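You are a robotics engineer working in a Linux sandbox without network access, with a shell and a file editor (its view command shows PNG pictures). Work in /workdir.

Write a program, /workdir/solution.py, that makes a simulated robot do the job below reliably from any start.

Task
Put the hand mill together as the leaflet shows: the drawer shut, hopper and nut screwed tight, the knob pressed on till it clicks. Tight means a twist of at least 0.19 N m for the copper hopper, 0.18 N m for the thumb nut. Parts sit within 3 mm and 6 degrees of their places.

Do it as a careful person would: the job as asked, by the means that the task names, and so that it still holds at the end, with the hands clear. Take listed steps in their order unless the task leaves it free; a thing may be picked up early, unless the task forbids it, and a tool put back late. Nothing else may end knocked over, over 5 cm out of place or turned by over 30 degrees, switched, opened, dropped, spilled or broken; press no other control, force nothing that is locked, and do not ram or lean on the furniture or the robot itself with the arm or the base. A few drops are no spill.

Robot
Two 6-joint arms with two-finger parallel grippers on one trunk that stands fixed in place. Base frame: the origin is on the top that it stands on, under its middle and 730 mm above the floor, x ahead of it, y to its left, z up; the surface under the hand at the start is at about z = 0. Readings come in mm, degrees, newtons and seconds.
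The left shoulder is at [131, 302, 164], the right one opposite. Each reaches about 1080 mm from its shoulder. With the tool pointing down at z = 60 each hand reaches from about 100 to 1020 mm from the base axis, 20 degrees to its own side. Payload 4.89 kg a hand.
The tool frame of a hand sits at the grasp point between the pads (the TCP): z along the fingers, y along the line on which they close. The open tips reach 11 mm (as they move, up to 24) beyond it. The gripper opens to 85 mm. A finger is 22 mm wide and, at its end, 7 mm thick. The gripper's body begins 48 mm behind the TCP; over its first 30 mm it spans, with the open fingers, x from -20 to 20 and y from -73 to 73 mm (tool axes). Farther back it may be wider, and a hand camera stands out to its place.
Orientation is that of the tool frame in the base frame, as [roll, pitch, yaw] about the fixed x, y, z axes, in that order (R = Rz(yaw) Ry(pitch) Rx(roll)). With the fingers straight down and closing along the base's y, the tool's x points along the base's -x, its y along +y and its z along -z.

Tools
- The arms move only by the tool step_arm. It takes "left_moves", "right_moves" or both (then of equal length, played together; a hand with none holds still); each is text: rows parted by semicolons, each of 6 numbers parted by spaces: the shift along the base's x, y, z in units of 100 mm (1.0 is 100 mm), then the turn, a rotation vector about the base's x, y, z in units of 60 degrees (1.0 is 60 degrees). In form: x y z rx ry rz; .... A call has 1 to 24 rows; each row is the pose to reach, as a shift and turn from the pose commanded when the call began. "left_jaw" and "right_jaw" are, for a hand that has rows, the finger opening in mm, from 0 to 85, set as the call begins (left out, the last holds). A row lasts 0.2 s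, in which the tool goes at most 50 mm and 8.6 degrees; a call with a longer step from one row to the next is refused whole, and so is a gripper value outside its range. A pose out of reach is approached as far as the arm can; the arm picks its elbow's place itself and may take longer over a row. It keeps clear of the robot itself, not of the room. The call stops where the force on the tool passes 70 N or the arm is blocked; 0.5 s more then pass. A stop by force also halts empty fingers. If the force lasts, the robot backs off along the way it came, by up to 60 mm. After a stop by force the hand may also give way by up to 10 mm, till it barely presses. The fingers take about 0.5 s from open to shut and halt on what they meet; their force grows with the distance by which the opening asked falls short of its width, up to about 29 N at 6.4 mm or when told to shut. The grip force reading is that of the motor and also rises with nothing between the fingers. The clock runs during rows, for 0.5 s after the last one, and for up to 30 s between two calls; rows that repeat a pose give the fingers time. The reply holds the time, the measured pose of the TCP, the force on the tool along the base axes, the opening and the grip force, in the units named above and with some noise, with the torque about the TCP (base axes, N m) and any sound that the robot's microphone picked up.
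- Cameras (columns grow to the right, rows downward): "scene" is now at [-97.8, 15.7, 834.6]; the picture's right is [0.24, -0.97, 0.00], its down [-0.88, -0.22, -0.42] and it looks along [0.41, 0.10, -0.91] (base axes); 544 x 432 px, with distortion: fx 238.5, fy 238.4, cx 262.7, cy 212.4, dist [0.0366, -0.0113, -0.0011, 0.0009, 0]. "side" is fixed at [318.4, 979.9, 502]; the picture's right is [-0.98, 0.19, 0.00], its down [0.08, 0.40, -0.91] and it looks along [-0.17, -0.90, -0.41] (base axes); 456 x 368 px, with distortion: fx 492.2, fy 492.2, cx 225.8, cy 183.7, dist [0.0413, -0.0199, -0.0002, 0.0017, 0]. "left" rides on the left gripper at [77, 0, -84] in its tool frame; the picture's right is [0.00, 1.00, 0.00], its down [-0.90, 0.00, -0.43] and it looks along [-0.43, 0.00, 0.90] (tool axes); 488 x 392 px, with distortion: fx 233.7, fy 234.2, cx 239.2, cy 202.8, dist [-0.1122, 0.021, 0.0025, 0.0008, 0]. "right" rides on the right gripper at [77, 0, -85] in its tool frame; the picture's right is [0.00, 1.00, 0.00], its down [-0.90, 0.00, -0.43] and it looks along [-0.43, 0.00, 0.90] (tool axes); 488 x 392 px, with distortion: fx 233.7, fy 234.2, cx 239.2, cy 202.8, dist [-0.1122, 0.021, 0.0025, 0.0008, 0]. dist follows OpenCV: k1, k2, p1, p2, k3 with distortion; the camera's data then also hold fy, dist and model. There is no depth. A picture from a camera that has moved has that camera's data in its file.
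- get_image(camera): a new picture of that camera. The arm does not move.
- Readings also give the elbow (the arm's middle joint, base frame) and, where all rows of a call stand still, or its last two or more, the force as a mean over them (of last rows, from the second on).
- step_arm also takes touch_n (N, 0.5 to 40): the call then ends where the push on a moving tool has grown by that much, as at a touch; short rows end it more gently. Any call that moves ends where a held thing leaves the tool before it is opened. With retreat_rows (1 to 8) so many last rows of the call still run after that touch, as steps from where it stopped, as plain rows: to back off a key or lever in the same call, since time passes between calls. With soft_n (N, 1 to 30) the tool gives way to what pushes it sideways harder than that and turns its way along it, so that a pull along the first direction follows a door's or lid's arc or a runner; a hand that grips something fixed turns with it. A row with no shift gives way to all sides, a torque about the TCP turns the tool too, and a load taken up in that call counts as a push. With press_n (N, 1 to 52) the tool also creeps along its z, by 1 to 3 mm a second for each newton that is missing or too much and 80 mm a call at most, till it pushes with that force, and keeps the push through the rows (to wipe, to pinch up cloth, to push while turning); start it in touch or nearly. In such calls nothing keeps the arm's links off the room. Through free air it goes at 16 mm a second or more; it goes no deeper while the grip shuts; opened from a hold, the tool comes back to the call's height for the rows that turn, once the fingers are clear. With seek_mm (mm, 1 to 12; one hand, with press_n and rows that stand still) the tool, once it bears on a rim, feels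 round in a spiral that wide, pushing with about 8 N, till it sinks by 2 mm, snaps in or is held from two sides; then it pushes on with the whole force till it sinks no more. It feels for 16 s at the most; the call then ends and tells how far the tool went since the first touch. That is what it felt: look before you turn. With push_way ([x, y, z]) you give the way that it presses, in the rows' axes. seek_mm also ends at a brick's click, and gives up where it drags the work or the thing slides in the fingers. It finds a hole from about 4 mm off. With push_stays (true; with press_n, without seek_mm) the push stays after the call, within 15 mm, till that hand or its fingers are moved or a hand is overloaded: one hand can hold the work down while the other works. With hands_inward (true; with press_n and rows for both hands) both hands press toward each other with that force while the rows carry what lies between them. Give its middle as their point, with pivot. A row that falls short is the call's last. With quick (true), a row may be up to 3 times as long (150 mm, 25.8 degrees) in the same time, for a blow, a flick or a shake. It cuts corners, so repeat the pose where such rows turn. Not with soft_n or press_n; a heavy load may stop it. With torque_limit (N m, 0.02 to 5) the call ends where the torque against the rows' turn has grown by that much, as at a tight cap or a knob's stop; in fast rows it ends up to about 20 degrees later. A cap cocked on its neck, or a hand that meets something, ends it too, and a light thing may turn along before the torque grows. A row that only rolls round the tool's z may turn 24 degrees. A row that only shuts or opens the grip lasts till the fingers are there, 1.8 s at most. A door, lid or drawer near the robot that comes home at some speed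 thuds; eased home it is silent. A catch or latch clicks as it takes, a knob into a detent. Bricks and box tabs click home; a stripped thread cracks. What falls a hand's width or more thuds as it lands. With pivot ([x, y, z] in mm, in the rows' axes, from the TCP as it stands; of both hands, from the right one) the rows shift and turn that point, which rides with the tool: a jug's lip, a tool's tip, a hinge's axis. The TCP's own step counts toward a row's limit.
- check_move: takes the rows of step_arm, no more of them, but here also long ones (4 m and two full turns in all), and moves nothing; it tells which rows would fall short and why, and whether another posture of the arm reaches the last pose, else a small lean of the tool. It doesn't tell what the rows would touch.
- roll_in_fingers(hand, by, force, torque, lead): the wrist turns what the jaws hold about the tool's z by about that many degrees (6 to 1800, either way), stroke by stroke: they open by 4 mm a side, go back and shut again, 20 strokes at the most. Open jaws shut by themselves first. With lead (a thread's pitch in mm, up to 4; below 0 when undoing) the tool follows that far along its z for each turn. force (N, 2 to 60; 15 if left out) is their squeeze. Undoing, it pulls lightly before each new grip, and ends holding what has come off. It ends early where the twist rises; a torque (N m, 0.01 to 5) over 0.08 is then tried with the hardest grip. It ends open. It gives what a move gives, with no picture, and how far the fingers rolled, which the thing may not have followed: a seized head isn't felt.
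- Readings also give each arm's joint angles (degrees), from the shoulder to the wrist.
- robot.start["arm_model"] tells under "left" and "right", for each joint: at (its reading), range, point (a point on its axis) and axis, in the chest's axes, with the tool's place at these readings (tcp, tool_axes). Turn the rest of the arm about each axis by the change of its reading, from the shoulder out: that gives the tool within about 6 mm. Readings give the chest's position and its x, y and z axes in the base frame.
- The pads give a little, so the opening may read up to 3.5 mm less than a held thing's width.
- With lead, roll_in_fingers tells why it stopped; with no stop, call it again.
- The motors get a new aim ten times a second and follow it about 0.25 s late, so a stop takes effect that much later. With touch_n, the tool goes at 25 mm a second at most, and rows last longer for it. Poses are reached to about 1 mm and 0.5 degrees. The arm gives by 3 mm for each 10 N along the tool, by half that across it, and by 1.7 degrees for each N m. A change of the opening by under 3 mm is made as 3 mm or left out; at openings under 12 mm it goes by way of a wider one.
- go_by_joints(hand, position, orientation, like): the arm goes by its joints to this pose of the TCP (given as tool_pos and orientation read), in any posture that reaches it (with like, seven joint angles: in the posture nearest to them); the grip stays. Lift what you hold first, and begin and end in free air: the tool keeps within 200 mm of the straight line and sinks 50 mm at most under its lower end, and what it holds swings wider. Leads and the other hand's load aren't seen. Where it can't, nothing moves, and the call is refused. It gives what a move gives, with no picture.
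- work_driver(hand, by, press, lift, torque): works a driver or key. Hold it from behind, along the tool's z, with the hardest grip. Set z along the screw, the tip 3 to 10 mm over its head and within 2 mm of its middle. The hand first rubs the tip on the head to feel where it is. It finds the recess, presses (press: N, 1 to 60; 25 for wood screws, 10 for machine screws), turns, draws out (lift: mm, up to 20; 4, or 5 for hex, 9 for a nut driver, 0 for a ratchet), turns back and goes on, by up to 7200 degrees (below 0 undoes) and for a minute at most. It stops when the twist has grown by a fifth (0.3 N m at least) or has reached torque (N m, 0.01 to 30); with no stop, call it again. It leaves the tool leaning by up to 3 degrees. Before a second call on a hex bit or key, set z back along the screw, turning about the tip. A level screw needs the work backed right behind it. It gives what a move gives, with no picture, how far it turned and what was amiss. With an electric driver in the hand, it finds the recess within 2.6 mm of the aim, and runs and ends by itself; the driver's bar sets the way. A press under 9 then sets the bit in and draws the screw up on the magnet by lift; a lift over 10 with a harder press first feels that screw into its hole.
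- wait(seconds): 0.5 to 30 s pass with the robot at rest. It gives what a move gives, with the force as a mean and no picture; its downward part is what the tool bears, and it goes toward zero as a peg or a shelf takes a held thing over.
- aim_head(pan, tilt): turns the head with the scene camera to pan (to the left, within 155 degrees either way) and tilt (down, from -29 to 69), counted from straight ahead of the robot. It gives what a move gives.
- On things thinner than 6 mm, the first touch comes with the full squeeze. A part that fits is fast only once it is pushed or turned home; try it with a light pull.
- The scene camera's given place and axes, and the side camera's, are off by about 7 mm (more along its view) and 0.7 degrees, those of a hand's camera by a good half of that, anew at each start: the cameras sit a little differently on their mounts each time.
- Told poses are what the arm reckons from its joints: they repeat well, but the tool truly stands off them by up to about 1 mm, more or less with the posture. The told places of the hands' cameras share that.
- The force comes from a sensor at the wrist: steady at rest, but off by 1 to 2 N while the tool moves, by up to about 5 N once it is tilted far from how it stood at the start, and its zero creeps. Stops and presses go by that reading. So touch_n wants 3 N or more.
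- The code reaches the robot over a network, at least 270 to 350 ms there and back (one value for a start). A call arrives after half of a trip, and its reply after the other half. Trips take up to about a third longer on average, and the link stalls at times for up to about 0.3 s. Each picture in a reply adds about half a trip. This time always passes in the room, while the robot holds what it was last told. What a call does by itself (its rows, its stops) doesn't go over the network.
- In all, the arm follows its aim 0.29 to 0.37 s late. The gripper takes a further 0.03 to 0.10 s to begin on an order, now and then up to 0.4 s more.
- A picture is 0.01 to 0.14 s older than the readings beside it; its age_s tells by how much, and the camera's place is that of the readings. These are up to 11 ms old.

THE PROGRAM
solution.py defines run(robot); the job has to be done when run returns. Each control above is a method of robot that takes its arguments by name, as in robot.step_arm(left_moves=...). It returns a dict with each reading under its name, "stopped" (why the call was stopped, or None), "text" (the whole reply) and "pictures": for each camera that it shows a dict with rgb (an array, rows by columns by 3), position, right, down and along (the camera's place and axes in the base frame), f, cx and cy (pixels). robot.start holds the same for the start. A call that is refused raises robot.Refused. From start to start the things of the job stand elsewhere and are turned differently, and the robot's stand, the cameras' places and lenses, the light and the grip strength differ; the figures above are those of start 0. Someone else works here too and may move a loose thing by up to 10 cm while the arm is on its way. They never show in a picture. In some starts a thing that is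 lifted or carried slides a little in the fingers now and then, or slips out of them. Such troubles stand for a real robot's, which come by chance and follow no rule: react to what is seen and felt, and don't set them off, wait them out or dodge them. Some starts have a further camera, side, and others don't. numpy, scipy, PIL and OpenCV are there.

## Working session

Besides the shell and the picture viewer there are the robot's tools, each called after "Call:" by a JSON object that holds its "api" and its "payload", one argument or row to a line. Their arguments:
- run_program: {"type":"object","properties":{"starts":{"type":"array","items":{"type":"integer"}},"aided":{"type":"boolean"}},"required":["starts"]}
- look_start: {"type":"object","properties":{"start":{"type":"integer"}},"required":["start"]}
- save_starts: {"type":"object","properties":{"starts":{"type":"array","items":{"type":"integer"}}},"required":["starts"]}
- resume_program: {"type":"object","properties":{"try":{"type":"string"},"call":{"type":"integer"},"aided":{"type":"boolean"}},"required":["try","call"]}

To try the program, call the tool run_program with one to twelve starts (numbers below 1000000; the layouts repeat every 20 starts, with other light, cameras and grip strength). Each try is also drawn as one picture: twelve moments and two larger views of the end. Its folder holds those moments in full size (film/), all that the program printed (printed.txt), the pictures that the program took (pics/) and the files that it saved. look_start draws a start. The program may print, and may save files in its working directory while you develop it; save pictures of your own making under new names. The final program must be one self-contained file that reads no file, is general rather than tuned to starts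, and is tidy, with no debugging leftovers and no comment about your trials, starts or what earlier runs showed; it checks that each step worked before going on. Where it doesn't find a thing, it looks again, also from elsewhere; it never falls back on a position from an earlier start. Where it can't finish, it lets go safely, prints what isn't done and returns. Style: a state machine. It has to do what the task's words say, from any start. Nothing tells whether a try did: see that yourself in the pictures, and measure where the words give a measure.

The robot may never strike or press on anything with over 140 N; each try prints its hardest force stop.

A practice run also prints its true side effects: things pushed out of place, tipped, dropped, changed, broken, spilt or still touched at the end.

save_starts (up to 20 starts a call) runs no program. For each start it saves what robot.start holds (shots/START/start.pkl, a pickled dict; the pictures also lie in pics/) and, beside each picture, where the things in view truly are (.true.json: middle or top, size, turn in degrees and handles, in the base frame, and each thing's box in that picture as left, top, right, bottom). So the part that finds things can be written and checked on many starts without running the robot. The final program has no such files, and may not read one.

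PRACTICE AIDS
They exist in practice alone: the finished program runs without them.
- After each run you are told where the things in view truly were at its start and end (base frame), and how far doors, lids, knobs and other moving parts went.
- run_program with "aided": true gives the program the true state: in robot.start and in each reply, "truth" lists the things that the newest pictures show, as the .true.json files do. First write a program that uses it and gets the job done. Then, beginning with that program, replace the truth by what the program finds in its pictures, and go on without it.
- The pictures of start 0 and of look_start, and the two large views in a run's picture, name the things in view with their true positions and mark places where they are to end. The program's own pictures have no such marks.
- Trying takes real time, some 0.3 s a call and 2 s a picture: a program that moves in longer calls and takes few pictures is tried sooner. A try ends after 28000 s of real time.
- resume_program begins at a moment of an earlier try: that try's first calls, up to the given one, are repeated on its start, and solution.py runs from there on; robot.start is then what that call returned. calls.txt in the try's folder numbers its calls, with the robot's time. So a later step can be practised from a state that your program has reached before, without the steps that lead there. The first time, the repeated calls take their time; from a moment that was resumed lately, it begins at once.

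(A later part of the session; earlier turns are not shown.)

```bash
cd /workdir; cat src/25_parts.py src/40_vision.py
```

```text
# ======================================================================================
# The things on the table. A part's frame has its origin under its axis, and z up as in the mill.
# ======================================================================================

BOARD_TOP = 12.0
BOARD = Model(Box(BLUE, (-130, 130), (-310, 310), (0, BOARD_TOP)))
LEAFLET = Model(Box(PAPER, (0, 2), (-210, 210), (0, 297), shift(0, 0, 6) @ turn(30 * Y)))   # origin: under its foot
EASEL = Model(Box(PAPER, (0, 120), (-210, 210), (-8, 299), shift(0, 0, 6) @ turn(30 * Y)))   # with what props it up

SOCKET = np.array([66.0, -30.0, 12.0])
STAND = Model(Box(BLACK, (-79, 79), (-99, 69), (0, 12)), Box(WALNUT, (-49.4, 49.4), (-49.6, 51.3), (46.3, 61.7)),
              Box(WALNUT, (-47.7, -29.3), (-49.8, 49.8), (12, 46.3)),
              Box(WALNUT, (29.3, 47.7), (-49.8, 49.8), (12, 46.3)),
              Box(WALNUT, (-29.3, 29.3), (45, 49.8), (12, 46.3)),
              tube(BLACK, 16.5, 31.8, 61.7, 68), tube(BRASS, 23, 26, 68, 75.5),
              tube(BLACK, 7.75, 11.4, 0, 21, shift(SOCKET)))
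DRAWER = Model(Box(BEECH, (-27.9, -25), (-36, 53.9), (0, 32)), Box(BEECH, (25, 27.9), (-36, 53.9), (0, 32)),
               Box(BEECH, (-25, 25), (51.2, 53.9), (0, 32)), Box(BEECH, (-25, 25), (-36, 51.2), (0, 3)),
               Box(BEECH, (-30.6, 30.6), (-41.6, -36), (0, 34.7)),
               Lathe(BRASS, [(0, 0), (4, 0), (4, 5.7), (8.2, 5.7), (8.2, 19), (0, 19)],
                     shift(0, -41.6, 19) @ turn(90 * X)))
SPINDLE = Model(Lathe(STEEL, [(0, 0), (15.8, 0), (15.8, 5), (6.1, 26.5), (6.1, 80.5), (4.1, 80.5), (4.1, 98),
                              (2.9, 98), (2.9, 110), (0, 110)]))
RING = Model(tube(CERAMIC, 16.9, 22.45, 0, 23.4))
HOPPER = Model(tube(COPPER, 26.4, 28.85, 0, 59.4))
LID = Model(Lathe(WALNUT, [(6.5, 0), (25.8, 0), (25.8, 6), (28.6, 6), (28.6, 17.7), (6.5, 17.7)]))
COLLAR = Model(tube(BRASS, 5.2, 15.7, 0, 9.8))
CRANK_PIN = np.array([78.0, 0.0, 9.0])
CRANK = Model(Box(RED, (-10.9, 10.9), (-10.9, 10.9), (0, 9)), Box(BLACK, (-3.6, 3.6), (-3.6, 3.6), (-0.05, 9.05)),
              Box(RED, (10.9, 86.6), (-6.9, 6.9), (1, 8.5)), rod(STEEL, 2.6, -0.5, 12, shift(CRANK_PIN)))
NUT = Model(Lathe(BRASS, [(0, 11), (3.3, 11), (3.3, 0), (12.9, 0), (12.9, 11.8), (10.9, 14.4), (6, 16.3), (0, 17)]))
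KNOB = Model(Lathe(BEECH, [(0, 13), (3.3, 13), (3.3, 0), (10.8, 0), (10.8, 13), (13.6, 16.7), (14, 26.7), (7, 31.2),
                           (0, 32)]))
BRUSH = Model(rod(BEECH, 6.8, 0, 49.7), rod(STEEL, 6.9, 49.7, 57.8),
              Lathe(BRISTLE, [(0, 57.8), (6.85, 57.8), (9.1, 74.8), (0, 74.8)]))


@dataclass(frozen=True, eq=False)
class Hold:
    """A line on which the pads can meet a part. In the frame `at` it runs along z, and the pads close along y."""
    width: float
    span: tuple      # where the line begins and ends
    heights: tuple   # the points on it to take the part by, best first
    at: np.ndarray = field(default_factory=lambda: np.eye(4))


@dataclass(frozen=True, eq=False)
class Part:
    name: str
    model: Model
    seat: tuple          # where it belongs, in the stand's frame
    entry: tuple         # from the seat to where it is let go, to the mouth of its fit, and to free air
    holds: tuple         # the first is for setting it in; the others only serve to shift it
    rests: tuple         # the turns in which it can lie on a flat top: upright, a quarter turn from that, others
    round: bool = True
    blind: bool = False  # only a blind hole tells its underside from its top

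    @property
    def width(self):
        return self.holds[0].width


def by_faces(model, inner, outer):
    """The hold by both end faces of a round part that lies on its side, between these radii."""
    length = model.high[2]
    return Hold(length, (inner, outer), ((inner + outer) / 2,), frame(Z * length / 2, X, Y))


def about_y(*angles):
    return tuple(Y * angle for angle in angles)


def above(*heights):
    return tuple(Z * height for height in heights)


# In the order of the leaflet.
PARTS = {part.name: part for part in (
    Part('drawer', DRAWER, (0, -13.9, 12), tuple(np.array([(0, -41, 0.8), (0, -98, 0.8), (0, -98, 20)])),
         (Hold(56, (0, 32), (18,), shift(0, -20, 0) @ turn(90 * Z)), Hold(56, (0, 32), (18,), turn(90 * Z)),
          Hold(32, (-28, 28), (20, -20), frame((0, 0, 16), X, Y))),
         (Y * 0, X * -90, Y * 90, Y * -90, Y * 180), round=False),
    Part('spindle', SPINDLE, (0, 0, 62), above(0, 16, 26), (Hold(12.2, (28, 80), (62, 50)),), about_y(0, 97)),
    Part('ring', RING, (0, 0, 68), above(0, 11, 114),
         (Hold(45, (0, 24), (18, 13)), by_faces(RING, 17, 22)), about_y(0, 90)),
    Part('hopper', HOPPER, (0, 0, 68), above(6, 11, 114), (Hold(58, (0, 60), (52, 40)),), about_y(0, 90)),
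    Part('lid', LID, (0, 0, 122), above(0, 52, 62), (Hold(57.6, (6, 17.8), (13, 10)),), about_y(0, 90, 180)),
    Part('collar', COLLAR, (0, 0, 142), above(0, 32, 42),
         (Hold(31.8, (0, 9.5), (5.5,)), by_faces(COLLAR, 5, 15)), about_y(0, 90)),
    Part('crank', CRANK, (0, 0, 151.5), above(0, 23, 33),
         (Hold(22, (0, 9), (5.5,)), Hold(13.8, (1, 8.5), (6.5,), shift(33, 0, 0)),
          Hold(5.2, (1.5, 12), (6,), shift(CRANK_PIN) @ turn(90 * Z)),
          Hold(9, (-11, 11), (3, -3), frame((0, 0, 4.5), Y, X))),
         (Y * 0, Y * -90, X * 90, X * -90, Y * 187.7), round=False),
    Part('nut', NUT, (0, 0, 160.5), above(6, 14, 30),
         (Hold(26, (0, 13), (7,)), by_faces(NUT, -4, 4)), about_y(0, 90, 180), blind=True),
    Part('knob', KNOB, (CRANK_PIN[0], 0, 160.5), above(0, 15, 32),
         (Hold(28, (17, 27), (22,)), by_faces(KNOB, -4, 4)), about_y(0, 81, 180)),
    Part('brush', BRUSH, tuple(SOCKET), above(0, 24, 34), (Hold(13.8, (0, 57), (44, 36)),), about_y(0, 88)))}
# ======================================================================================
# Vision: models are laid over pictures and moved until their edges meet the pictures'.
# ======================================================================================

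class View:
    """A picture from a hand's camera.

    `mount` is a correction of the camera's place on the hand that all its pictures share; `screens`
    are the (model, pose) pairs that stood in its sight when it was taken.
    """

    def __init__(self, picture, hand, mount, screens):
        self.raw = np.array(picture['rgb'], np.uint8)
        self.height, self.width = self.raw.shape[:2]
        self.focal = np.array([picture['f'], picture.get('fy', picture['f'])])
        self.centre = np.array([picture['cx'], picture['cy']])
        self.lens = np.array(picture.get('dist', np.zeros(5)), float)
        self.hand, self.mount, self.screens = hand, mount, screens

    @functools.lru_cache(20)
    def blurred(self, width):
        return cv2.GaussianBlur(np.float32(self.raw), (0, 0), np.hypot(0.5, 0.4 * width))

    @property
    def rgb(self):
        return self.blurred(0)

    @property
    def pose(self):
        return self.hand @ CAMERA @ self.mount

    @property
    def eye(self):
        return place_of(self.pose)

    def pixels(self, local):
        """Pixels of points given in the camera's own frame."""
        k1, k2, p1, p2, k3 = self.lens
        depth = np.maximum(local[..., 2], 1e-3)
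        x, y = np.clip(local[..., 0] / depth, -2, 2), np.clip(local[..., 1] / depth, -2, 2)
        r2 = x * x + y * y
        scale = 1 + r2 * (k1 + r2 * (k2 + r2 * k3))
        scale = np.where(r2 > 3.5, 10, scale)
        bent = np.stack([x * scale + 2 * p1 * x * y + p2 * (r2 + 2 * x * x),
                         y * scale + 2 * p2 * x * y + p1 * (r2 + 2 * y * y)], -1)
        return bent * self.focal + self.centre

    def project(self, points):
        return self.pixels(carry(inverse(self.pose), points))

    def rays(self, pixels):
        K = np.array([[self.focal[0], 0, self.centre[0]], [0, self.focal[1], self.centre[1]], [0, 0, 1]])
        flat = cv2.undistortPointsIter(np.float64(pixels).reshape(-1, 1, 2), K, self.lens, None, None, (3, 20, 1e-6))
        return unit(np.insert(flat.reshape(-1, 2), 2, 1, axis=1)) @ self.pose[:3, :3].T

    def shows(self, pixels, border=2):
        return ((pixels >= border) & (pixels < (self.width - 1 - border, self.height - 1 - border))).all(-1)

    def unblocked(self, points, blockers):
        """Which points the robot and the (model, pose) pairs in `blockers` leave in sight."""
        sight = points - self.eye
        return depths_to(self.screens + list(blockers), self.eye, unit(sight)) > np.linalg.norm(sight, axis=1) - 1


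def depths_to(things, eye, rays):
    """How far each ray goes before it meets one of the (model, pose) pairs."""
    depths = np.full(len(rays), np.inf)
    for model, T in things:
        middle = carry(T, model.middle) - eye
        near = np.flatnonzero(middle @ middle - (rays @ middle) ** 2 < model.radius ** 2)
        if len(near):
            depths[near] = np.minimum(depths[near], model.cast(carry(inverse(T), eye), rays[near] @ T[:3, :3])[0])
    return depths


def sample(image, pixels):
    pixels = np.float32(pixels)
    return cv2.remap(image, pixels[..., 0], pixels[..., 1], cv2.INTER_LINEAR, borderMode=cv2.BORDER_REPLICATE)


def warmth_of(rgb):
    return (rgb[..., 0] - rgb[..., 2]) / (rgb[..., 0] + rgb[..., 2] + 16)


def likeness(rgb, stuff):
    """From 0 to 1: how well colours suit a material."""
    warmth, yellowness = warmth_of(rgb), (rgb[..., 1] - rgb[..., 2]) / (rgb[..., 0] + rgb[..., 2] + 16)
    return np.exp(-0.5 * (((warmth - stuff[..., 0]) / 0.17) ** 2 + ((yellowness - warmth * stuff[..., 2]) / 0.05) ** 2))


def steepness(change):
    """The size of a change of colour, with more weight on hue than on light."""
    return np.sqrt(change.mean(-1) ** 2 + (change[..., 0] - change[..., 2]) ** 2
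                   + 4 * (change[..., 1] - change[..., ::2].mean(-1)) ** 2)


class Trace:
    """The visible edges of a model at a pose in one view."""

    def __init__(self, view, model, T, blockers=(), fineness=30):
        self.view = view
        pixel = norm(carry(T, model.middle) - view.eye) / view.focal[0]
        spacing = float(np.sqrt(2) ** np.round(2 * np.log2(max(2.2 * pixel, model.radius / fineness))))
        found = model.contour(carry(inverse(T), view.eye), spacing)
        points = carry(T, found[0])
        keep = view.shows(view.project(points)) & view.unblocked(points, blockers)
        self.points, self.tangents, self.across, self.weight, self.inside, self.outside = (a[keep] for a in found)

    def image(self, T):
        """Per edge point: its pixel, and the directions along the edge and out of it."""
        view, L = self.view, inverse(self.view.pose) @ T
        pixels = view.pixels(carry(L, self.points))
        along = unit(view.pixels(carry(L, self.points + 0.1 * self.tangents)) - pixels)
        outward = view.pixels(carry(L, self.points + 0.1 * self.across)) - pixels
        normals = along[:, ::-1] * (1, -1)
        return pixels, along, normals * np.where((outward * normals).sum(1) < 0, -1, 1)[:, None]

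    def matches(self, T, reach):
        """Per edge point: pixel, outward normal, offset of the picture's edge along it, and its merit."""
        view = self.view
        pixels, along, normals = self.image(T)
        steps = np.arange(-reach - 1.5, reach + 1.6, 0.5)
        lines = pixels[:, None] + steps[:, None] * normals[:, None]
        rgb = sum(sample(view.rgb, lines + side * along[:, None]) for side in (-1, 0, 1)) / 3

        slope = steepness(rgb[:, :-2] - rgb[:, 2:])
        left, middle, right = slope[:, 1:-3], slope[:, 2:-2], slope[:, 3:-1]
        inner, outer, steps = rgb[:, :-6], rgb[:, 6:], steps[3:-3]
        strength = middle / ((inner + outer).mean(2) / 2 + 25)
        merit = strength / (strength + EDGE_HALF) * ((middle >= left) & (middle > right))
        merit *= self.agreement(inner, outer) * (view.shows(lines[:, :-6], 1) & view.shows(lines[:, 6:], 1))

        rows = np.arange(len(pixels))
        best = (merit * np.exp(-0.5 * (steps / reach) ** 2)).argmax(1)
        a, b, c = left[rows, best], middle[rows, best], right[rows, best]
        offset = steps[best] + 0.5 * np.clip(0.5 * (c - a) / np.maximum(2 * b - a - c, 1e-9), -0.5, 0.5)
        return pixels, normals, offset, merit[rows, best]

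    def agreement(self, inner, outer):
        """How well the colours on the two sides of an edge suit the materials expected there."""
        warmer, lighter = (self.inside - self.outside).T[:2, :, None]
        plain = abs(warmer) > 0.05 + 0.4 * np.maximum(self.inside, self.outside)[:, :1]
        by_warmth = (warmth_of(inner) - warmth_of(outer)) * np.sign(warmer) / (0.03 + 0.15 * abs(warmer))
        by_light = np.where((inner - outer).sum(2) * lighter > 0, 1, 0.3)
        return np.where(plain, np.clip(by_warmth, 0.1, 1), np.where(abs(lighter) > 0.27, by_light, 1))


EDGE_HALF = 0.05  # the edge strength that counts as half an edge


def small_move(x):
    return shift(x[:3]) @ turn(x[3:])


def fit(model, T, views, reaches=(6, 4, 3, 2, 2), stiffness=None, blockers=(), mount=None, marks=None):
    """Move a model until its edges lie on the pictures' edges; returns the pose.

    `stiffness` (6 x 6) holds the pose near T: shifts of the model's middle, then turns, in base
    axes. If the views' `mount` is given, it is refined too, in place; `marks` is then a model of
    something on the hand that shows in all of them.
    """
    start, size = T, 6 if mount is None else 12
    prior = np.eye(size) * 0.02
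    prior[:6, :6] = np.eye(6) * 1e-3 if stiffness is None else stiffness
    for reach in reaches:
        traces = [t for t in (Trace(v, model, T, blockers) for v in views) if len(t.points) > 5]
        fixed = [Trace(v, marks, v.hand) for v in views] if marks else []
        for _ in range(2 if traces else 0):
            middle = carry(T, model.middle)
            rows = [edge_rows(t, T, reach, middle) for t in traces] + [edge_rows(t, t.view.hand, reach) for t in fixed]
            J, wanted, trust = map(np.concatenate, zip(*rows))
            J, x = J[:, :size], np.zeros(size)
            off = np.r_[middle - carry(start, model.middle), turn_vector(T @ inverse(start)), x[6:]]
            for scale in (reach, reach / 2, reach / 4):
                w = trust / (1 + ((wanted - J @ x) / scale) ** 2) ** 2
                x = np.linalg.solve(J.T @ (J * w[:, None]) + prior, J.T @ (w * wanted) - prior @ off)
            T = shift(middle) @ small_move(x[:6]) @ shift(-middle) @ T
            if mount is not None:
                mount[:] = mount @ small_move(x[6:])
    return T


def edge_rows(trace, T, reach, middle=None):
    """Per edge point: how it moves along its normal with each unknown, how far it should, and the trust in that.

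    The unknowns are the model's move about its middle, if it has one, and the camera's move.
    """
    view, camera = trace.view, trace.view.pose
    pixels, normals, offset, merit = trace.matches(T, reach)
    points = carry(T, trace.points)
    local = carry(inverse(camera), points)
    slope = np.column_stack([((view.pixels(local + 0.01 * e) - pixels) * normals).sum(1) * 100 for e in (X, Y, Z)])
    pull = slope @ camera[:3, :3].T
    own = np.zeros((len(points), 6))
    if middle is not None:
        own = np.hstack([pull, np.radians(np.cross(points - middle, pull))])
    return np.hstack([own, -slope, -np.radians(np.cross(local, slope))]), offset, merit ** 2 * trace.weight


def edge_score(model, T, views, blockers=(), credit=None):
    """From 0 to 1: how much of the model's visible edges the pictures show where they should be.

    `credit` gives, for a view, how much an edge counts at each pixel.
    """
    got = total = 0.0
    for view in views:
        trace = Trace(view, model, T, blockers)
        if len(trace.points) > 5:
            pixels, normals, offset, merit = trace.matches(T, 2)
            found, soft = (pixels + normals * offset[:, None])[:, None], view.blurred(2)
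            across, along = (steepness(sample(soft, found + step) - sample(soft, found - step))[:, 0]
                             for step in (0.7 * normals[:, None], 0.7 * normals[:, None, ::-1] * (1, -1)))
            merit = merit ** 2 / (merit ** 2 + (0.4 * (1 - merit)) ** 2)
            merit *= (across / np.hypot(across, along + 1e-6)) ** 6
            if credit:
                merit *= sample(credit(view), found)[:, 0]
            got += trace.weight @ (merit * np.exp(-0.5 * (offset / 1.2) ** 2))
            total += trace.weight.sum()
    return got / (total + 5)


def colour_score(model, T, views, blockers=()):
    """From 0 to 1: how much of the model's visible surface shows the colour of its material, or glare on metal."""
    found = []
    for view in views:
        eye = carry(inverse(T), view.eye)
        across = frame(model.middle, model.middle - eye, X)
        grid = np.linspace(-model.radius, model.radius, 24)
        rays = unit(carry(across, [(x, y, 0) for x in grid for y in grid]) - eye)
        depths, solids = model.cast(eye, rays)
        met = solids >= 0
        points = carry(T, eye + rays[met] * depths[met, None])
        pixels = view.project(points)
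        seen = view.shows(pixels) & view.unblocked(points, blockers)
        if seen.any():
            rgb = sample(view.rgb, pixels[None, seen])[0]
            glare = np.interp(rgb[:, 0], (215, 240), (0, 0.6)) * (model.main_stuff in METALS)
            found.append(np.maximum(likeness(rgb, model.stuffs[solids[met][seen]]), glare))
    return float(np.concatenate(found).mean()) if found else 0.0


def hole_score(model, T, views):
    """From 0 to 1: how well the pictures agree that the model's underside has a dark hole and its top has none."""
    votes = [0.5]
    spots = np.array([0 * Z] + [8 * heading(a) for a in range(0, 360, 30)])
    for view, (level, facing) in itertools.product(views, ((0, -1), (model.high[2], 1))):
        points = carry(T, spots + Z * level)
        if angle_between(T[:3, 2] * facing, view.eye - points[0]) < 50 and view.unblocked(points[:1], ())[0]:
            light = sample(view.rgb, view.project(points)[None])[0, :, 0]
            dark = np.clip((0.85 - light[0] / (np.percentile(light[1:], 25) + 1)) / 0.25, 0, 1)
            votes += [dark if facing < 0 else 1 - dark] * 3
    return float(np.mean(votes))
```

```bash
cd /workdir; cat src/20_shapes.py
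```

```text
# ======================================================================================
# Solids. Each gives its edges as seen from an eye, meets rays and tells distances.
# ======================================================================================

# Materials, as (warmth, lightness, hue).
# Warmth is (red - blue) / (red + blue); hue tells where green lies between them.
BRASS, COPPER, RED = (0.64, 0.5, 0.68), (0.57, 0.3, 0.32), (0.54, 0.3, 0.08)
WALNUT, BEECH, BRISTLE = (0.42, 0.3, 0.37), (0.38, 0.5, 0.53), (0.2, 0.12, 0.4)
BLACK, CERAMIC, STEEL = (0.0, 0.08, 0.5), (0.03, 0.8, 0.5), (0.02, 0.45, 0.5)
PAPER, BLUE, BACKDROP = (0.02, 0.85, 0.5), (-0.08, 0.55, 0.3), (0.02, 0.5, 0.5)
METALS = BRASS, COPPER, STEEL


class Solid:
    """Base of the primitives: `at` is its pose in the model, `stuff` its material."""

    def __init__(self, stuff, at):
        self.stuff = stuff
        self.at = np.eye(4) if at is None else at
        self.back = inverse(self.at)

    def moved(self, T):
        other = copy.copy(self)
        Solid.__init__(other, self.stuff, T @ self.at)
        return other

    def edges(self, eye, spacing):
        """Points, tangents, outward directions and 'is an outline' of the edges facing the eye."""
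        eye = carry(self.back, eye)
        points, tangents, first, second = self.creases(spacing)
        sight = unit(eye - points)
        a, b = (sight * first).sum(1), (sight * second).sum(1)
        outline, sharp = np.minimum(a, b) < 0.02, (first * second).sum(1) < 0.8
        keep = (np.maximum(a, b) > 0.02) & (outline | sharp)
        found = [(points[keep], tangents[keep], unit(first + second)[keep], outline[keep])]
        points, tangents, outward, outline = map(np.concatenate, zip(*found, *self.limbs(eye, spacing)))
        R = self.at[:3, :3]
        return carry(self.at, points), tangents @ R.T, outward @ R.T, outline

    def limbs(self, eye, spacing):
        return []

    def depth(self, eye, rays):
        """How far each ray goes before it meets the solid; infinite where it misses."""
        with np.errstate(divide='ignore', invalid='ignore'):
            return self.own_depth(carry(self.back, eye), rays @ self.at[:3, :3])

    def gap(self, points):
        """Distance of points from the surface, negative inside."""
        return self.own_gap(carry(self.back, points))


class Box(Solid):
    def __init__(self, stuff, xs, ys, zs, at=None):
        super().__init__(stuff, at)
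        self.low, self.high = np.array([xs, ys, zs], float).T
        self.cache = {}

    def creases(self, spacing):
        if spacing not in self.cache:
            rows, ends, axes = [], (self.low, self.high), np.eye(3)
            for k, i, j in itertools.product(range(3), (0, 1), (0, 1)):
                a, b = (k + 1) % 3, (k + 2) % 3
                length = self.high[k] - self.low[k]
                n = max(1, round(length / spacing))
                start = axes[a] * ends[i][a] + axes[b] * ends[j][b] + axes[k] * self.low[k]
                points = start + np.outer((np.arange(n) + 0.5) / n * length, axes[k])
                rows.append([points] + [np.tile(v, (n, 1)) for v in
                                        (axes[k], axes[a] * (2 * i - 1), axes[b] * (2 * j - 1))])
            self.cache[spacing] = [np.concatenate(column) for column in zip(*rows)]
        return self.cache[spacing]

    def own_depth(self, eye, rays):
        a, b = (self.low - eye) / rays, (self.high - eye) / rays
        enter, leave = np.minimum(a, b).max(1), np.maximum(a, b).min(1)
        return np.where((enter <= leave) & (enter > 0), enter, np.inf)

    def own_gap(self, points):
        out = np.maximum(self.low - points, points - self.high)
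        return np.linalg.norm(np.maximum(out, 0), axis=-1) + np.minimum(out.max(-1), 0)


class Lathe(Solid):
    """A solid of revolution about z. Its closed profile of (r, z) runs anticlockwise."""

    def __init__(self, stuff, profile, at=None):
        super().__init__(stuff, at)
        self.a = np.array(profile, float)
        self.d = np.roll(self.a, -1, 0) - self.a
        self.normal = unit(self.d[:, ::-1] * (1, -1))
        self.real = (self.a[:, 0] > 0) | (self.d[:, 0] != 0)
        self.cache = {}

    def creases(self, spacing):
        if spacing not in self.cache:
            rows = []
            for (r, z), after, before in zip(self.a, self.normal, np.roll(self.normal, 1, 0)):
                if r > 0:
                    n = max(8, round(2 * np.pi * r / spacing))
                    phi = (np.arange(n) + 0.5) * 2 * np.pi / n
                    out = np.column_stack([np.cos(phi), np.sin(phi), np.zeros(n)])
                    rows.append([out * r + Z * z, np.cross(Z, out),
                                 out * before[0] + Z * before[1], out * after[0] + Z * after[1]])
            self.cache[spacing] = [np.concatenate(column) for column in zip(*rows)]
        return self.cache[spacing]

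    def limbs(self, eye, spacing):
        reach, phi, found = np.hypot(eye[0], eye[1]) + 1e-9, bearing(eye), []
        for (r, z), (dr, dz), (nr, nz) in zip(self.a, self.d, self.normal):
            cosine = (r * nr - (eye[2] - z) * nz) / (reach * nr) if nr > 0.01 else 1
            if abs(cosine) < 1:
                n = max(1, round(np.hypot(dr, dz) / spacing))
                s = (np.arange(n)[:, None] + 0.5) / n
                for side in (-1, 1):
                    out = heading(phi + side * np.degrees(np.arccos(cosine)))
                    found.append((out * (r + s * dr) + Z * (z + s * dz), np.tile(unit(out * dr + Z * dz), (n, 1)),
                                  np.tile(out * nr + Z * nz, (n, 1)), np.ones(n, bool)))
        return found

    def own_depth(self, eye, rays):
        (r, z), (dr, dz) = self.a[self.real].T, self.d[self.real].T
        flat, up = dz == 0, rays[:, 2:]
        aa, ab, bb = (rays[:, :2] ** 2).sum(1)[:, None], rays[:, :2] @ eye[:2, None], eye[:2] @ eye[:2]
        t = (z[flat] - eye[2]) / up
        s = (np.sqrt(aa * t * t + 2 * ab * t + bb) - r[flat]) / dr[flat]
        hits = [np.where((s >= 0) & (s <= 1) & (t > 0), t, np.inf)]
        r, z, dr, dz = r[~flat], z[~flat], dr[~flat], dz[~flat]
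        c, m = r + dr / dz * (eye[2] - z), dr / dz * up
        A, B = aa - m * m, ab - c * m
        root = np.sqrt(B * B - A * (bb - c * c))
        for t in ((-B - root) / A, (-B + root) / A):
            s = (eye[2] + t * up - z) / dz
            hits.append(np.where((s >= 0) & (s <= 1) & (t > 0), t, np.inf))
        return np.hstack(hits).min(1)

    def own_gap(self, points):
        a, d = self.a[self.real], self.d[self.real]
        r, z = np.hypot(points[..., :1], points[..., 1:2]) - a[:, 0], points[..., 2:] - a[:, 1]
        s = np.clip((r * d[:, 0] + z * d[:, 1]) / (d ** 2).sum(1), 0, 1)
        distance = np.hypot(r - s * d[:, 0], z - s * d[:, 1]).min(-1)
        crossed = ((z < 0) != (z < d[:, 1])) & ((r * d[:, 1] - z * d[:, 0]) * d[:, 1] < 0)
        return np.where(crossed.sum(-1) % 2 == 1, -distance, distance)


def rod(stuff, radius, z0, z1, at=None):
    return Lathe(stuff, [(0, z0), (radius, z0), (radius, z1), (0, z1)], at)


def tube(stuff, inner, outer, z0, z1, at=None):
    return Lathe(stuff, [(inner, z0), (outer, z0), (outer, z1), (inner, z1)], at)


class Model:
    """A rigid thing made of solids."""

    def __init__(self, *solids):
        self.solids = solids
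        self.stuffs = np.array([s.stuff for s in solids] + [BACKDROP])
        creases = [carry(s.at, s.creases(3)[0]) for s in solids]
        self.main_stuff = max(zip(map(len, creases), (s.stuff for s in solids)))[1]
        self.hull = np.concatenate(creases)
        self.low, self.high = self.hull.min(0), self.hull.max(0)
        self.middle = (self.low + self.high) / 2
        self.radius = np.linalg.norm(self.hull - self.middle, axis=1).max()

    def gap_within(self, points, reach):
        """Like gap, but only exact up to `reach`, which makes it quick."""
        gaps = np.maximum(self.low - points, points - self.high).max(-1)
        near = gaps < reach
        if near.any():
            gaps[near] = self.gap(points[near])
        return gaps

    def cast(self, eye, rays):
        """Depth of each ray, and the number of the solid that it meets (-1 for none)."""
        depths = np.array([s.depth(eye, rays) for s in self.solids])
        nearest = depths.min(0)
        return nearest, np.where(np.isfinite(nearest), depths.argmin(0), -1)

    def gap(self, points):
        return np.min([s.gap(points) for s in self.solids], axis=0)

    def contour(self, eye, spacing):
        """Visible edge points with tangents, outward directions, weights and both sides' stuffs."""
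        points, tangents, outward, outline = map(np.concatenate, zip(*(s.edges(eye, spacing) for s in self.solids)))
        sight = points - eye
        distance = np.linalg.norm(sight, axis=1)
        across = unit(np.cross(sight, tangents))
        across *= np.where((across * outward).sum(1) < 0, -1, 1)[:, None]
        (inner, own), (outer, behind) = (self.cast(eye, unit(sight + side * 0.25 * across)) for side in (-1, 1))
        seen = (own >= 0) & (inner > distance - np.where(outline, 15, 3.5)) & (outer > distance - 1.5)
        step = outer > inner + 2.5
        inside, outside = self.stuffs[own], self.stuffs[behind]
        unlike = (inside != outside).any(1)
        kept = seen & np.where(outline, step | unlike, ~step & (unlike | (self.gap(points + 0.3 * outward) > 0.1)))
        weight = np.where(unlike, 1.0, np.where(outline, 0.5, 0.2))
        return [a[kept] for a in (points, tangents, across, weight, inside, outside)]


def joined(*placed):
    """One model from (model, pose) pairs."""
    return Model(*(solid.moved(T) for model, T in placed for solid in model.solids))


def distance(a, A, b, B, reach=15.0):
    """The least distance between two placed models, up to `reach`."""
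    if norm(carry(A, a.middle) - carry(B, b.middle)) > a.radius + b.radius + reach:
        return reach
    T = inverse(B) @ A
    return min(b.gap_within(carry(T, a.hull), reach).min(), a.gap_within(carry(inverse(T), b.hull), reach).min(), reach)
```

```bash
cd /workdir; cat src/60_grasps.py
```

```text
# ======================================================================================
# Planning: how a part can be taken where it lies, and set down where it is wanted.
# ======================================================================================

@dataclass(frozen=True, eq=False)
class Grip:
    """The hand's pose in a part's frame; for a round part, but for a turn about its axis."""
    pose: np.ndarray
    width: float
    cost: float


@functools.cache
def grips(part, hold):
    """The grips in which the pads cover enough of a hold, and meet nothing wider.

    The pads reach by `bite` beyond the point that they take. A leaning hand may take it off their middle,
    so that their lower corners stay off the ground.
    """
    line, tip, found = np.linspace(Z * hold.span[0], Z * hold.span[1], 41), fingertip(hold.width), []
    length, yaws = hold.span[1] - hold.span[0], (0,) if part.round else (0, 180)
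    centred = [(bite, 0) for bite in (12, 8, 4, 1, -2)]
    cornered = [(bite, side * off) for bite, off in ((7, 4), (3, 4), (6, 7), (3, 7)) for side in (-1, 1)]
    pads = np.array(list(itertools.product(np.linspace(-1, 1, 7) * (7 if part.round else 12.5),
                                           np.array([-1, 1]) * (hold.width / 2 + 0.8),
                                           np.linspace(tip - PAD_LENGTH, tip, 14))))
    for (rank, height), yaw, lean in itertools.product(enumerate(hold.heights), yaws, range(-180, 180, 10)):
        for bite, off in centred + cornered * (lean % 90 != 0):
            pose = pointing(Z * height, yaw, lean) @ shift(off, 0, bite - tip)
            x, _, z = carry(inverse(pose), line).T
            share = min(((abs(x) < 9.5) & (z < tip) & (z > tip - PAD_LENGTH)).mean() * length / min(length, 18), 1)
            pose = hold.at @ pose
            if (share > 0.5 and part.model.gap(carry(pose, pads)).min() > 0
                    and distance(gripper(int(hold.width) + 12), pose, part.model, np.eye(4), reach=3) > 2):
                cost = 2 * rank + 15 * (1 - share) + 0.1 * (12 - bite) + 0.3 * abs(off)
                found.append(Grip(pose, hold.width, cost + 4 * (hold is not part.holds[0])))
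    return found


@dataclass
class Goal:
    """Where a part is to go: its poses where it is let go, at the mouth of its fit, and in free air."""
    path: list
    cost: float = 0.0
    spin: float = None   # its turn in the seat; None for a place on the table

    def steps(self):
        return sampled(self.path, 30)


@dataclass
class Taking:
    arm: Arm
    load: Load
    opening: float
    clear: np.ndarray    # the hand's poses: in free air before the grip,
    pose: np.ndarray     # at the grip,
    lifted: np.ndarray   # and in free air after it
    goal: Goal = None    # where the part can be brought in this grip
    aside: list = None   # all its goals on the table, if it is not bound for its seat


@dataclass
class Stance:
    """A stroke of an empty hand, and the pose in free air from which it begins."""
    arm: Arm
    stroke: list
    clear: np.ndarray
    choice: object = None


def slant_cost(poses, camera_down):
    """What it costs that hands are not upright, `camera_down` times as much if the camera sinks; may be infinite."""
    rise, sideways, down = np.clip(poses[:, 2, :3] * (1, 1, -1), -1, 1).T
    tilt, roll = np.degrees(np.arccos(down)), np.degrees(np.arcsin(abs(sideways)))
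    cost = (tilt / 16 + (tilt / 25) ** 2) * np.where(rise > 0, 1, camera_down) + 0.3 * roll
    return np.where((tilt > 66) | (roll > 28), np.inf, cost)


def first_found(results):
    """The first result that is not None; the later ones are not worked out."""
    return next(filter(None, results), None)


def without_spin(part, T, like):
    """A round part's pose, turned about its axis to agree with another."""
    return frame(place_of(T), T[:3, 2], like[:3, 0]) if part.round else T


def upward(T):
    """The ways in which a hand may lift its load, best first."""
    return Z, unit(Z - T[:3, 2]), -T[:3, 2]


def sampled(poses, step=12.0):
    """A path through these poses in short steps."""
    return [blend(A, B, share) for A, B in zip(poses, poses[1:])
            for share in np.linspace(0, 1, int(max(apart(A, B)) / step) + 2)[:-1]] + [poses[-1]]


def swept_hand(gap):
    """The space that a hand at this opening sweeps as it rolls."""
    hull = gripper(gap).hull
    levels = np.linspace(hull[:, 2].min(), hull[:, 2].max(), 17)
    radii = [np.hypot(*hull[abs(hull[:, 2] - z) < 8, :2].T).max() for z in levels]
    return Model(Lathe(BLACK, [(0, levels[0])] + list(zip(radii, levels)) + [(0, levels[-1])]))


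class Planner:
    RELEASE = 14   # by how much the fingers open to let go
    NEARBY = 40    # a loose part as near as this to a hand's way may be what bars it
    BERTH = 2.5    # the least distance of a hand from things that it has no business with

    def __init__(self, bench):
        self.bench, self.rig = bench, bench.rig
        self.near = set()   # the loose things that the hand has business with
        self.whim = 0.0     # how much chance adds to costs, so that what failed is next tried otherwise

    def vary(self):
        self.whim = min(self.whim + 1.5, 8)

    def cheapest_first(self, offers):
        """Sorts tuples that begin with a cost."""
        return sorted(offers, key=lambda offer: offer[0] + self.whim * self.rig.chance.random())

    def reachable(self, arm, T, whole=False, load=None):
        posture = arm.linkage.posture(T)
        return posture is not None and self.rig.arm_room(arm, posture, self.rig.other(arm).waiting, whole, load)[0] >= 0

    def fits(self, model, T, margin, berth=-np.inf, among=None):
        """Whether a placed model keeps its distance from the table and from all things."""
        near = {'board', 'stand', *self.bench.seated, *self.near}
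        for name in self.rig.things if among is None else among:
            least = margin if name in near else max(margin, berth)
            if distance(model, T, *self.rig.things[name], reach=max(least, 0) + 0.1) < least:
                return False
        return carry(T, model.hull)[:, 2].min() >= margin

    def hand_fits(self, arm, T, gap, margin=1.2):
        return self.fits(gripper(round(gap)), T, margin, self.BERTH) and self.reachable(arm, T)

    def way_out(self, arm, T, gap, load=None, least=50.0, ways=None):
        """A pose in free air that a straight line from T leads to; None if there is none."""
        back, y, start = -T[:3, 2], T[:3, 1], arm.linkage.posture(T)
        for way in () if start is None else ways or (unit(back + 0.5 * (Z - y * y[2])), back, Z):
            for length in np.arange(10.0, 230.0, 12.0):
                pose = shift(way * length) @ T
                if (not self.hand_fits(arm, pose, gap, min(length / 10, 4))
                        or abs(arm.linkage.posture(pose) - start).max() > 60
                        or load and not self.fits(load.part.model, pose @ load.hold, -2.5)):
                    break
                if length >= least and self.reachable(arm, pose, whole=True, load=load):
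                    return pose
        return None

    def stroke_fits(self, arm, stroke, gap):
        postures = [arm.linkage.posture(T) for T in stroke]
        return (all(q is not None for q in postures) and abs(np.diff(postures, axis=0)).max(initial=0) < 40
                and all(self.hand_fits(arm, T, gap) for T in stroke))

    def stance(self, choices, gap, arms=None):
        """The easiest of these (cost, stroke, choice) for an empty hand at this opening; None if none goes."""
        offers = [(cost + max(strains), Stance(arm, stroke, None, choice))
                  for cost, stroke, choice in choices for arm in arms or self.rig.arms
                  for strains in [[arm.strain(T) for T in (stroke[0], stroke[-1])]] if None not in strains]
        for _, stance in self.cheapest_first(offers):
            arm, stroke = stance.arm, stance.stroke
            if self.stroke_fits(arm, stroke, gap) and self.way_out(arm, stroke[-1], gap) is not None:
                stance.clear = self.way_out(arm, stroke[0], gap, least=65)
                if stance.clear is not None:
                    return stance
        return None

    # ---- Goals ----

    def seat_goals(self, part, favourite=None):
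        """A part's ways into its seat. Spins far from a favourite one cost more."""
        if part.name == 'drawer':
            return [Goal(self.bench.entry(part), 0.0, 0.0)]
        best = favourite or 0.0
        costs = {'crank': lambda off: abs(wrapped(off)) / 3, 'knob': lambda off: abs(wrapped(off, 180)) / 15}
        return [Goal(self.bench.entry(part, best + off), costs.get(part.name, lambda off: 0)(off), best + off)
                for off in range(0, 360, 15)]

    def free_goals(self, part, rests, near, spared=()):
        """Ways to set a part down in these rests, at roomy places on the board, away from the `spared` spaces."""
        grid = [(x, y, BOARD_TOP) for x in range(-80, 81, 20) for y in range(-260, 261, 20)]
        places, drawer, model = carry(self.bench.pose('board'), grid), PARTS['drawer'], part.model
        taken = [placed for name, placed in self.rig.things.items() if name not in ('board', part.name)]
        taken += [(drawer.model, T) for T in self.bench.entry(drawer) if 'drawer' not in self.bench.seated]
        room = np.min([thing.gap(carry(inverse(T), places + Z * height)) - model.radius - margin
                       for spaces, margin in ((taken, 0), (spared, self.NEARBY))
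                       for thing, T in spaces for height in (10, 40, 70)], axis=0)
        worth = np.minimum(room, 75) - np.linalg.norm(places - near, axis=1) / 15 - 50 * (room < 12)
        worth[room < 12 - model.radius / 2] = -np.inf
        goals = []
        for rank in range(4):
            if np.isfinite(worth[best := worth.argmax()]):
                worth[np.linalg.norm(places - places[best], axis=1) < 70] = -np.inf
                for rest, yaw in itertools.product(rests, range(0, 360, 30)):
                    R = turn(Z * yaw) @ turn(rest)
                    T = shift(places[best] - np.r_[carry(R, model.middle)[:2], carry(R, model.hull)[:, 2].min()]) @ R
                    if room[best] > 12 or all(distance(model, T, *placed) > 12 for placed in taken):
                        goals.append(Goal([shift(0, 0, up) @ T for up in (0, 6, 40)], 2 * rank + 6 * (room[best] < 12)))
        return goals

    def any_goals(self, arm):
        """Ways to get a load out of the hand; if the fingers would meet the board first, they end a little over it."""
        part = arm.load.part
        goals = self.free_goals(part, part.rests[:2], place_of(arm.pose))
        for hover in (0, 4, 10, 18):
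            raised = [Goal([shift(0, 0, hover) @ T for T in goal.path], goal.cost) for goal in goals]
            if raised and self.placing(arm, arm.load, raised):
                return raised
        raise Hitch(f'there is no place to put the {part.name} down')

    # ---- Moves ----

    def ranked(self, arm, load, options, camera_down):
        """Of (cost, the part's poses, item), the first dozen items that a quick test doesn't rule out."""
        hands = np.array([poses for _, poses, _ in options]) @ inverse(load.hold)
        costs = [cost for cost, _, _ in options] + slant_cost(hands[:, 0], camera_down)
        hull = np.vstack([gripper(round(load.width + more)).hull[more % 3::23] for more in (0, 8)])
        points = carry_all(hands.reshape(-1, 4, 4), hull).reshape(len(options), -1, 3)
        free = np.isfinite(costs) & (points[..., 2].min(1) > 1)
        for name, (model, T) in self.rig.things.items():
            if name != load.part.name and free.any():
                free[free] = model.gap_within(carry(inverse(T), points[free]), 1).min(1) >= 1
        offers = [(costs[k] + strain, k) for k in np.flatnonzero(free)
                  if (strain := arm.strain(hands[k, 0])) is not None]
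        return itertools.islice((options[k][2] for _, k in self.cheapest_first(offers)
                                 if self.reachable(arm, hands[k, 0]) and self.reachable(arm, hands[k, -1])), 12)

    def taking(self, arm, load, P, berth):
        """How the hand gets round a part that lies at P, and lifts it; None if it can't."""
        part, T = load.part, P @ inverse(load.hold)
        width, without = load.width, {part.name: None}
        for opening in (width + 22, width + self.RELEASE, width + 8):
            if self.fits(gripper(round(opening)), T, 1.2, berth):
                with self.rig.supposing(**without):
                    closes = self.hand_fits(arm, T, width)
                    lifted = self.way_out(arm, T, width, load, ways=upward(T)) if closes else None
                clear = None if lifted is None else self.way_out(arm, T, opening, least=70)
                if clear is not None:
                    return Taking(arm, load, opening, clear, T, lifted)
        return None

    def giving(self, arm, load, goal):
        """The pose in free air from which the hand can bring its load to a goal and leave; None if none."""
        part, width = load.part, load.width
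        stroke = sampled([T @ inverse(load.hold) for T in goal.path])
        with self.rig.supposing(**{part.name: None}):
            loose = [name for name in self.rig.things if name not in ('board', 'stand', *self.bench.seated)]
            if not (self.stroke_fits(arm, stroke, width)
                    and all(self.fits(part.model, shift(0, 0, 3) @ T @ load.hold, 2.5, among=loose) for T in stroke)):
                return None
            clear = self.way_out(arm, stroke[-1], width, load, least=0, ways=upward(stroke[-1]))
        with self.rig.supposing(**{part.name: (part.model, goal.path[0])}):
            gap = width + self.RELEASE
            opens = clear is not None and self.hand_fits(arm, stroke[0], gap)
            return clear if opens and self.way_out(arm, stroke[0], gap) is not None else None

    def placing(self, arm, load, goals):
        """The cheapest goal to which the hand can bring its load, with the pose to begin from; None if none."""
        self.near = {load.part.name}
        for goal in self.ranked(arm, load, [(goal.cost, goal.steps, goal) for goal in goals], camera_down=2.0):
            clear = self.giving(arm, load, goal)
            if clear is not None:
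                return goal, clear
        return None

    def least_slant(self, grip, poses, camera_down):
        """The least cost of a grip's slant among these poses of its part, where the fingertips are off the ground."""
        hands = poses @ grip.pose
        tips = carry_all(hands, np.array([(x, y * (grip.width / 2 + 7), fingertip(grip.width))
                                          for x in (-11, 11) for y in (-1, 1)]))
        model, board = self.rig.things['board']
        free = np.minimum(tips[..., 2], model.gap(carry(inverse(board), tips))).min(1) > 1.2
        return np.where(free, slant_cost(hands, camera_down), np.inf).min()

    def move(self, part, goals):
        """The cheapest way to take a part such that it can be brought to one of the goals; None if none."""
        P, self.near = self.bench.pose(part.name), {part.name}
        starts = np.array([P @ turn(Z * spin) for spin in range(0, 360 if part.round else 1, 15)])
        ends, aside = np.array([goal.path[0] for goal in goals]), goals[0].spin is None
        axial = [name for name in self.bench.seated if name in Bench.FIRM and not aside and not any(part.seat[:2])]
        offers, cramped = [], None
        for grip in (grip for hold in (part.holds if aside else part.holds[:1]) for grip in grips(part, hold)):
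            cost = grip.cost + self.least_slant(grip, starts, 1.0)
            if np.isfinite(cost) and np.isfinite(cost := cost + self.least_slant(grip, ends, 2.0)):
                offers += [(cost + max(P[1, 3] * arm.side + 50, 0) / 40, arm, grip) for arm in self.rig.arms]
        for cost, arm, grip in self.cheapest_first(offers):
            if cramped and cost > cramped[0] + 3:
                break
            if axial and not self.fits(gripper(round(grip.width)), ends[0] @ grip.pose, 1.2, among=axial):
                continue
            load = Load(part, inverse(grip.pose), grip.width)
            spins = list(self.ranked(arm, load, [(0, [S], S) for S in starts], camera_down=1.0))
            placing = spins and self.placing(arm, load, goals)
            if not placing:
                continue
            for berth in (6.0,) if cramped else (6.0, self.BERTH):
                taking = first_found(self.taking(arm, load, S, berth) for S in spins)
                if taking:
                    taking.goal, taking.aside = placing[0], goals if aside else None
                    if berth > self.BERTH:
                        return taking
                    cramped = cost, taking
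        return cramped and cramped[1]

    def shift_aside(self, part, rests, spared=(), useful=lambda pose: True):
        """Take a part to set it down in one of these rests, at a new pose that is `useful`; None if none goes."""
        def new(T):
            moved, turned = apart(without_spin(part, T, now), now, part.model.middle)
            return moved > 30 or turned > 15

        now = self.bench.pose(part.name)
        goals = self.free_goals(part, rests, self.bench.middle(part.name), spared)
        goals = [goal for goal in goals if new(goal.path[0])]
        while goals and (taking := self.move(part, goals)):
            T = taking.goal.path[0]
            if useful(T):
                taking.goal.cost -= 20
                return taking
            goals = [goal for goal in goals if apart(without_spin(part, goal.path[0], T), T)[1] > 20]
        return None

    def advance(self, part, favourite, foresight):
        """Take a part for its seat, or else to set it down otherwise: with `foresight`, so that it can be seated."""
        def ready(T):
            with self.rig.supposing(**{part.name: (part.model, T)}):
                return self.move(part, self.seat_goals(part, favourite))

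        turned = (part.rests[1], -part.rests[1]) if part.round else part.rests[1:2]
        if not foresight:
            self.vary()
            return self.shift_aside(part, part.rests[:1]) or self.shift_aside(part, turned)
        T = self.bench.pose(part.name)
        askew = part.blind and not self.bench.ground.bears_flat(part, T)   # its tilt is then not known well enough
        return (None if askew else ready(T)) or first_found(
            self.shift_aside(part, rests, useful=ready) for rests in (part.rests[:1], turned))

    def clear_away(self, loose, space, margin):
        """Take one of the loose parts that lie within a margin of a space, the nearest first, to set it aside."""
        gaps = {part: min(distance(*placed, *self.rig.things[part.name], reach=margin) for placed in space)
                for part in loose}
        nearest = sorted((part for part in loose if gaps[part] < margin), key=gaps.get)
        return first_found(self.shift_aside(part, part.rests[:1], space) for part in nearest)

    def next_move(self, part, favourite=None):
        """The next move that brings a part nearer to its seat, be it to clear its way; None if there is none."""
        loose = [other for other in PARTS.values()
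                 if other is not part and other.name in self.rig.things and other.name not in self.bench.seated]
        path = [(part.model, T) for T in sampled(self.bench.entry(part), 25)]

        def moves():
            yield self.clear_away(loose, path, 4)
            for foresight in (True, False):
                yield self.advance(part, favourite, foresight)
                with self.rig.supposing(**{other.name: None for other in loose}):
                    wish = self.advance(part, favourite, foresight)
                if wish:
                    hands = [(gripper(85), T) for T in (wish.pose, wish.clear, wish.lifted)]
                    yield self.clear_away(loose, path + hands, self.NEARBY)

        return first_found(moves())

    def nudging(self, part):
        """A stance to work a part toward more room with closed fingers, pushed from behind or dragged by its top."""
        model, P, self.near = part.model, self.bench.pose(part.name), {part.name}
        hull, middle = carry(P, model.hull), self.bench.middle(part.name)
        top, offers = hull[hull[:, 2] > hull[:, 2].max() - 1].mean(0) - 2 * Z, []

        def worth(place):
            room = min(thing.gap(carry(inverse(T), [place + 50 * Z]))[0] for thing, T in self.rig.things.values())
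            return min(room, 50) - norm(place - self.bench.middle('board')) / 15

        def stance(way, length):
            behind, strokes = middle - way * ((middle - hull) @ way).max(), []
            places = (0, behind - 14 * way), (1, behind - 24 * way), (4, top)
            for (cost, place), aside, lean, roll in itertools.product(places, (0, -9, 9), (0, 20, 35, 50), range(4)):
                T = pointing(place + aside * np.cross(Z, way), bearing(-way), -lean) @ turn(Z * 90 * roll)
                stroke = sampled([shift(by + T[:3, 2] * -fingertip(0)) @ T for by in (12 * Z, 0, length * way)], 13)
                if distance(gripper(0), stroke[0], model, P, reach=3) > 2:
                    strokes.append((cost + abs(aside) / 3 + lean / 15, stroke, (length * way, place is top)))
            return self.stance(strokes, 0)

        with self.rig.supposing(**{part.name: None}):
            for way in map(heading, range(0, 360, 30)):
                length = max(itertools.takewhile(lambda by: self.fits(model, shift(way * by + 2 * Z) @ P, -0.5),
                                                 range(6, 61, 6)), default=0)
                if (gain := worth(middle + way * length) - worth(middle)) > 1:
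                    offers.append((-gain / 4, way, length))
            return first_found(stance(way, length) for _, way, length in self.cheapest_first(offers))

    # ---- Work with empty hands; strokes are planned on the mill as it stands ----

    def upright_over(self, place, gap, yaws=range(0, 360, 15), arms=None):
        """A stance with the fingers straight down and their tips at a place."""
        return self.stance([(0, [pointing(place + Z * fingertip(gap), yaw)], yaw) for yaw in yaws], gap, arms)

    def fork(self, direction, radius, lean, side):
        """The hand's pose with its fingers on both sides of the crank's arm, leaning outward."""
        out = heading(direction)
        pose = frame(out * radius + Z * 151, -out * np.sin(np.radians(lean)) - Z * np.cos(np.radians(lean)), out * side)
        return self.bench.pose('stand') @ pose @ shift(0, 0, 7 - fingertip(14))

    def holding(self, direction):
        """Stances to hold the crank still with one hand while the other rolls the nut; None if there are none."""
        nut, rig = PARTS['nut'], self.rig
        place, gap = place_of(self.bench.entry(nut)[0]) + 2.5 * Z, nut.width + 10
        sweep = {'sweep': (swept_hand(gap), pointing(place + Z * (fingertip(gap) - 3)))}
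        for lean, holder in itertools.product((60, 68, 54), rig.nearer_first(place + 200 * self.outward(direction))):
            pose, roller = self.fork(direction, 58, lean, -1), rig.other(holder)
            with rig.supposing(crank=None):
                hold = self.stance([(0, [pose], lean)], 34, [holder])
            if hold and distance(gripper(18), pose, *sweep['sweep']) > 9:
                with holder.stationed(pose), rig.supposing(holder=(gripper(18), pose), nut=None):
                    roll = self.upright_over(place, gap, arms=[roller])
                if roll:
                    return hold, roll
        return None

    def outward(self, direction):
        return self.bench.pose('stand')[:3, :3] @ heading(direction)

    def direction_to_hold(self):
        """A direction of the crank, in the stand's frame, in which it can be held even if it is a little off."""
        yaw = bearing(self.bench.pose('stand')[:3, 0])
        for slack, wanted in itertools.product((8, 0), (60, -60, 75, -75, 45, -45, 90, -90, 30, -30, 110, -110, 0)):
            if all(self.holding(wanted - yaw + off) for off in {-slack, slack}):
                return wanted - yaw
        return None
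```

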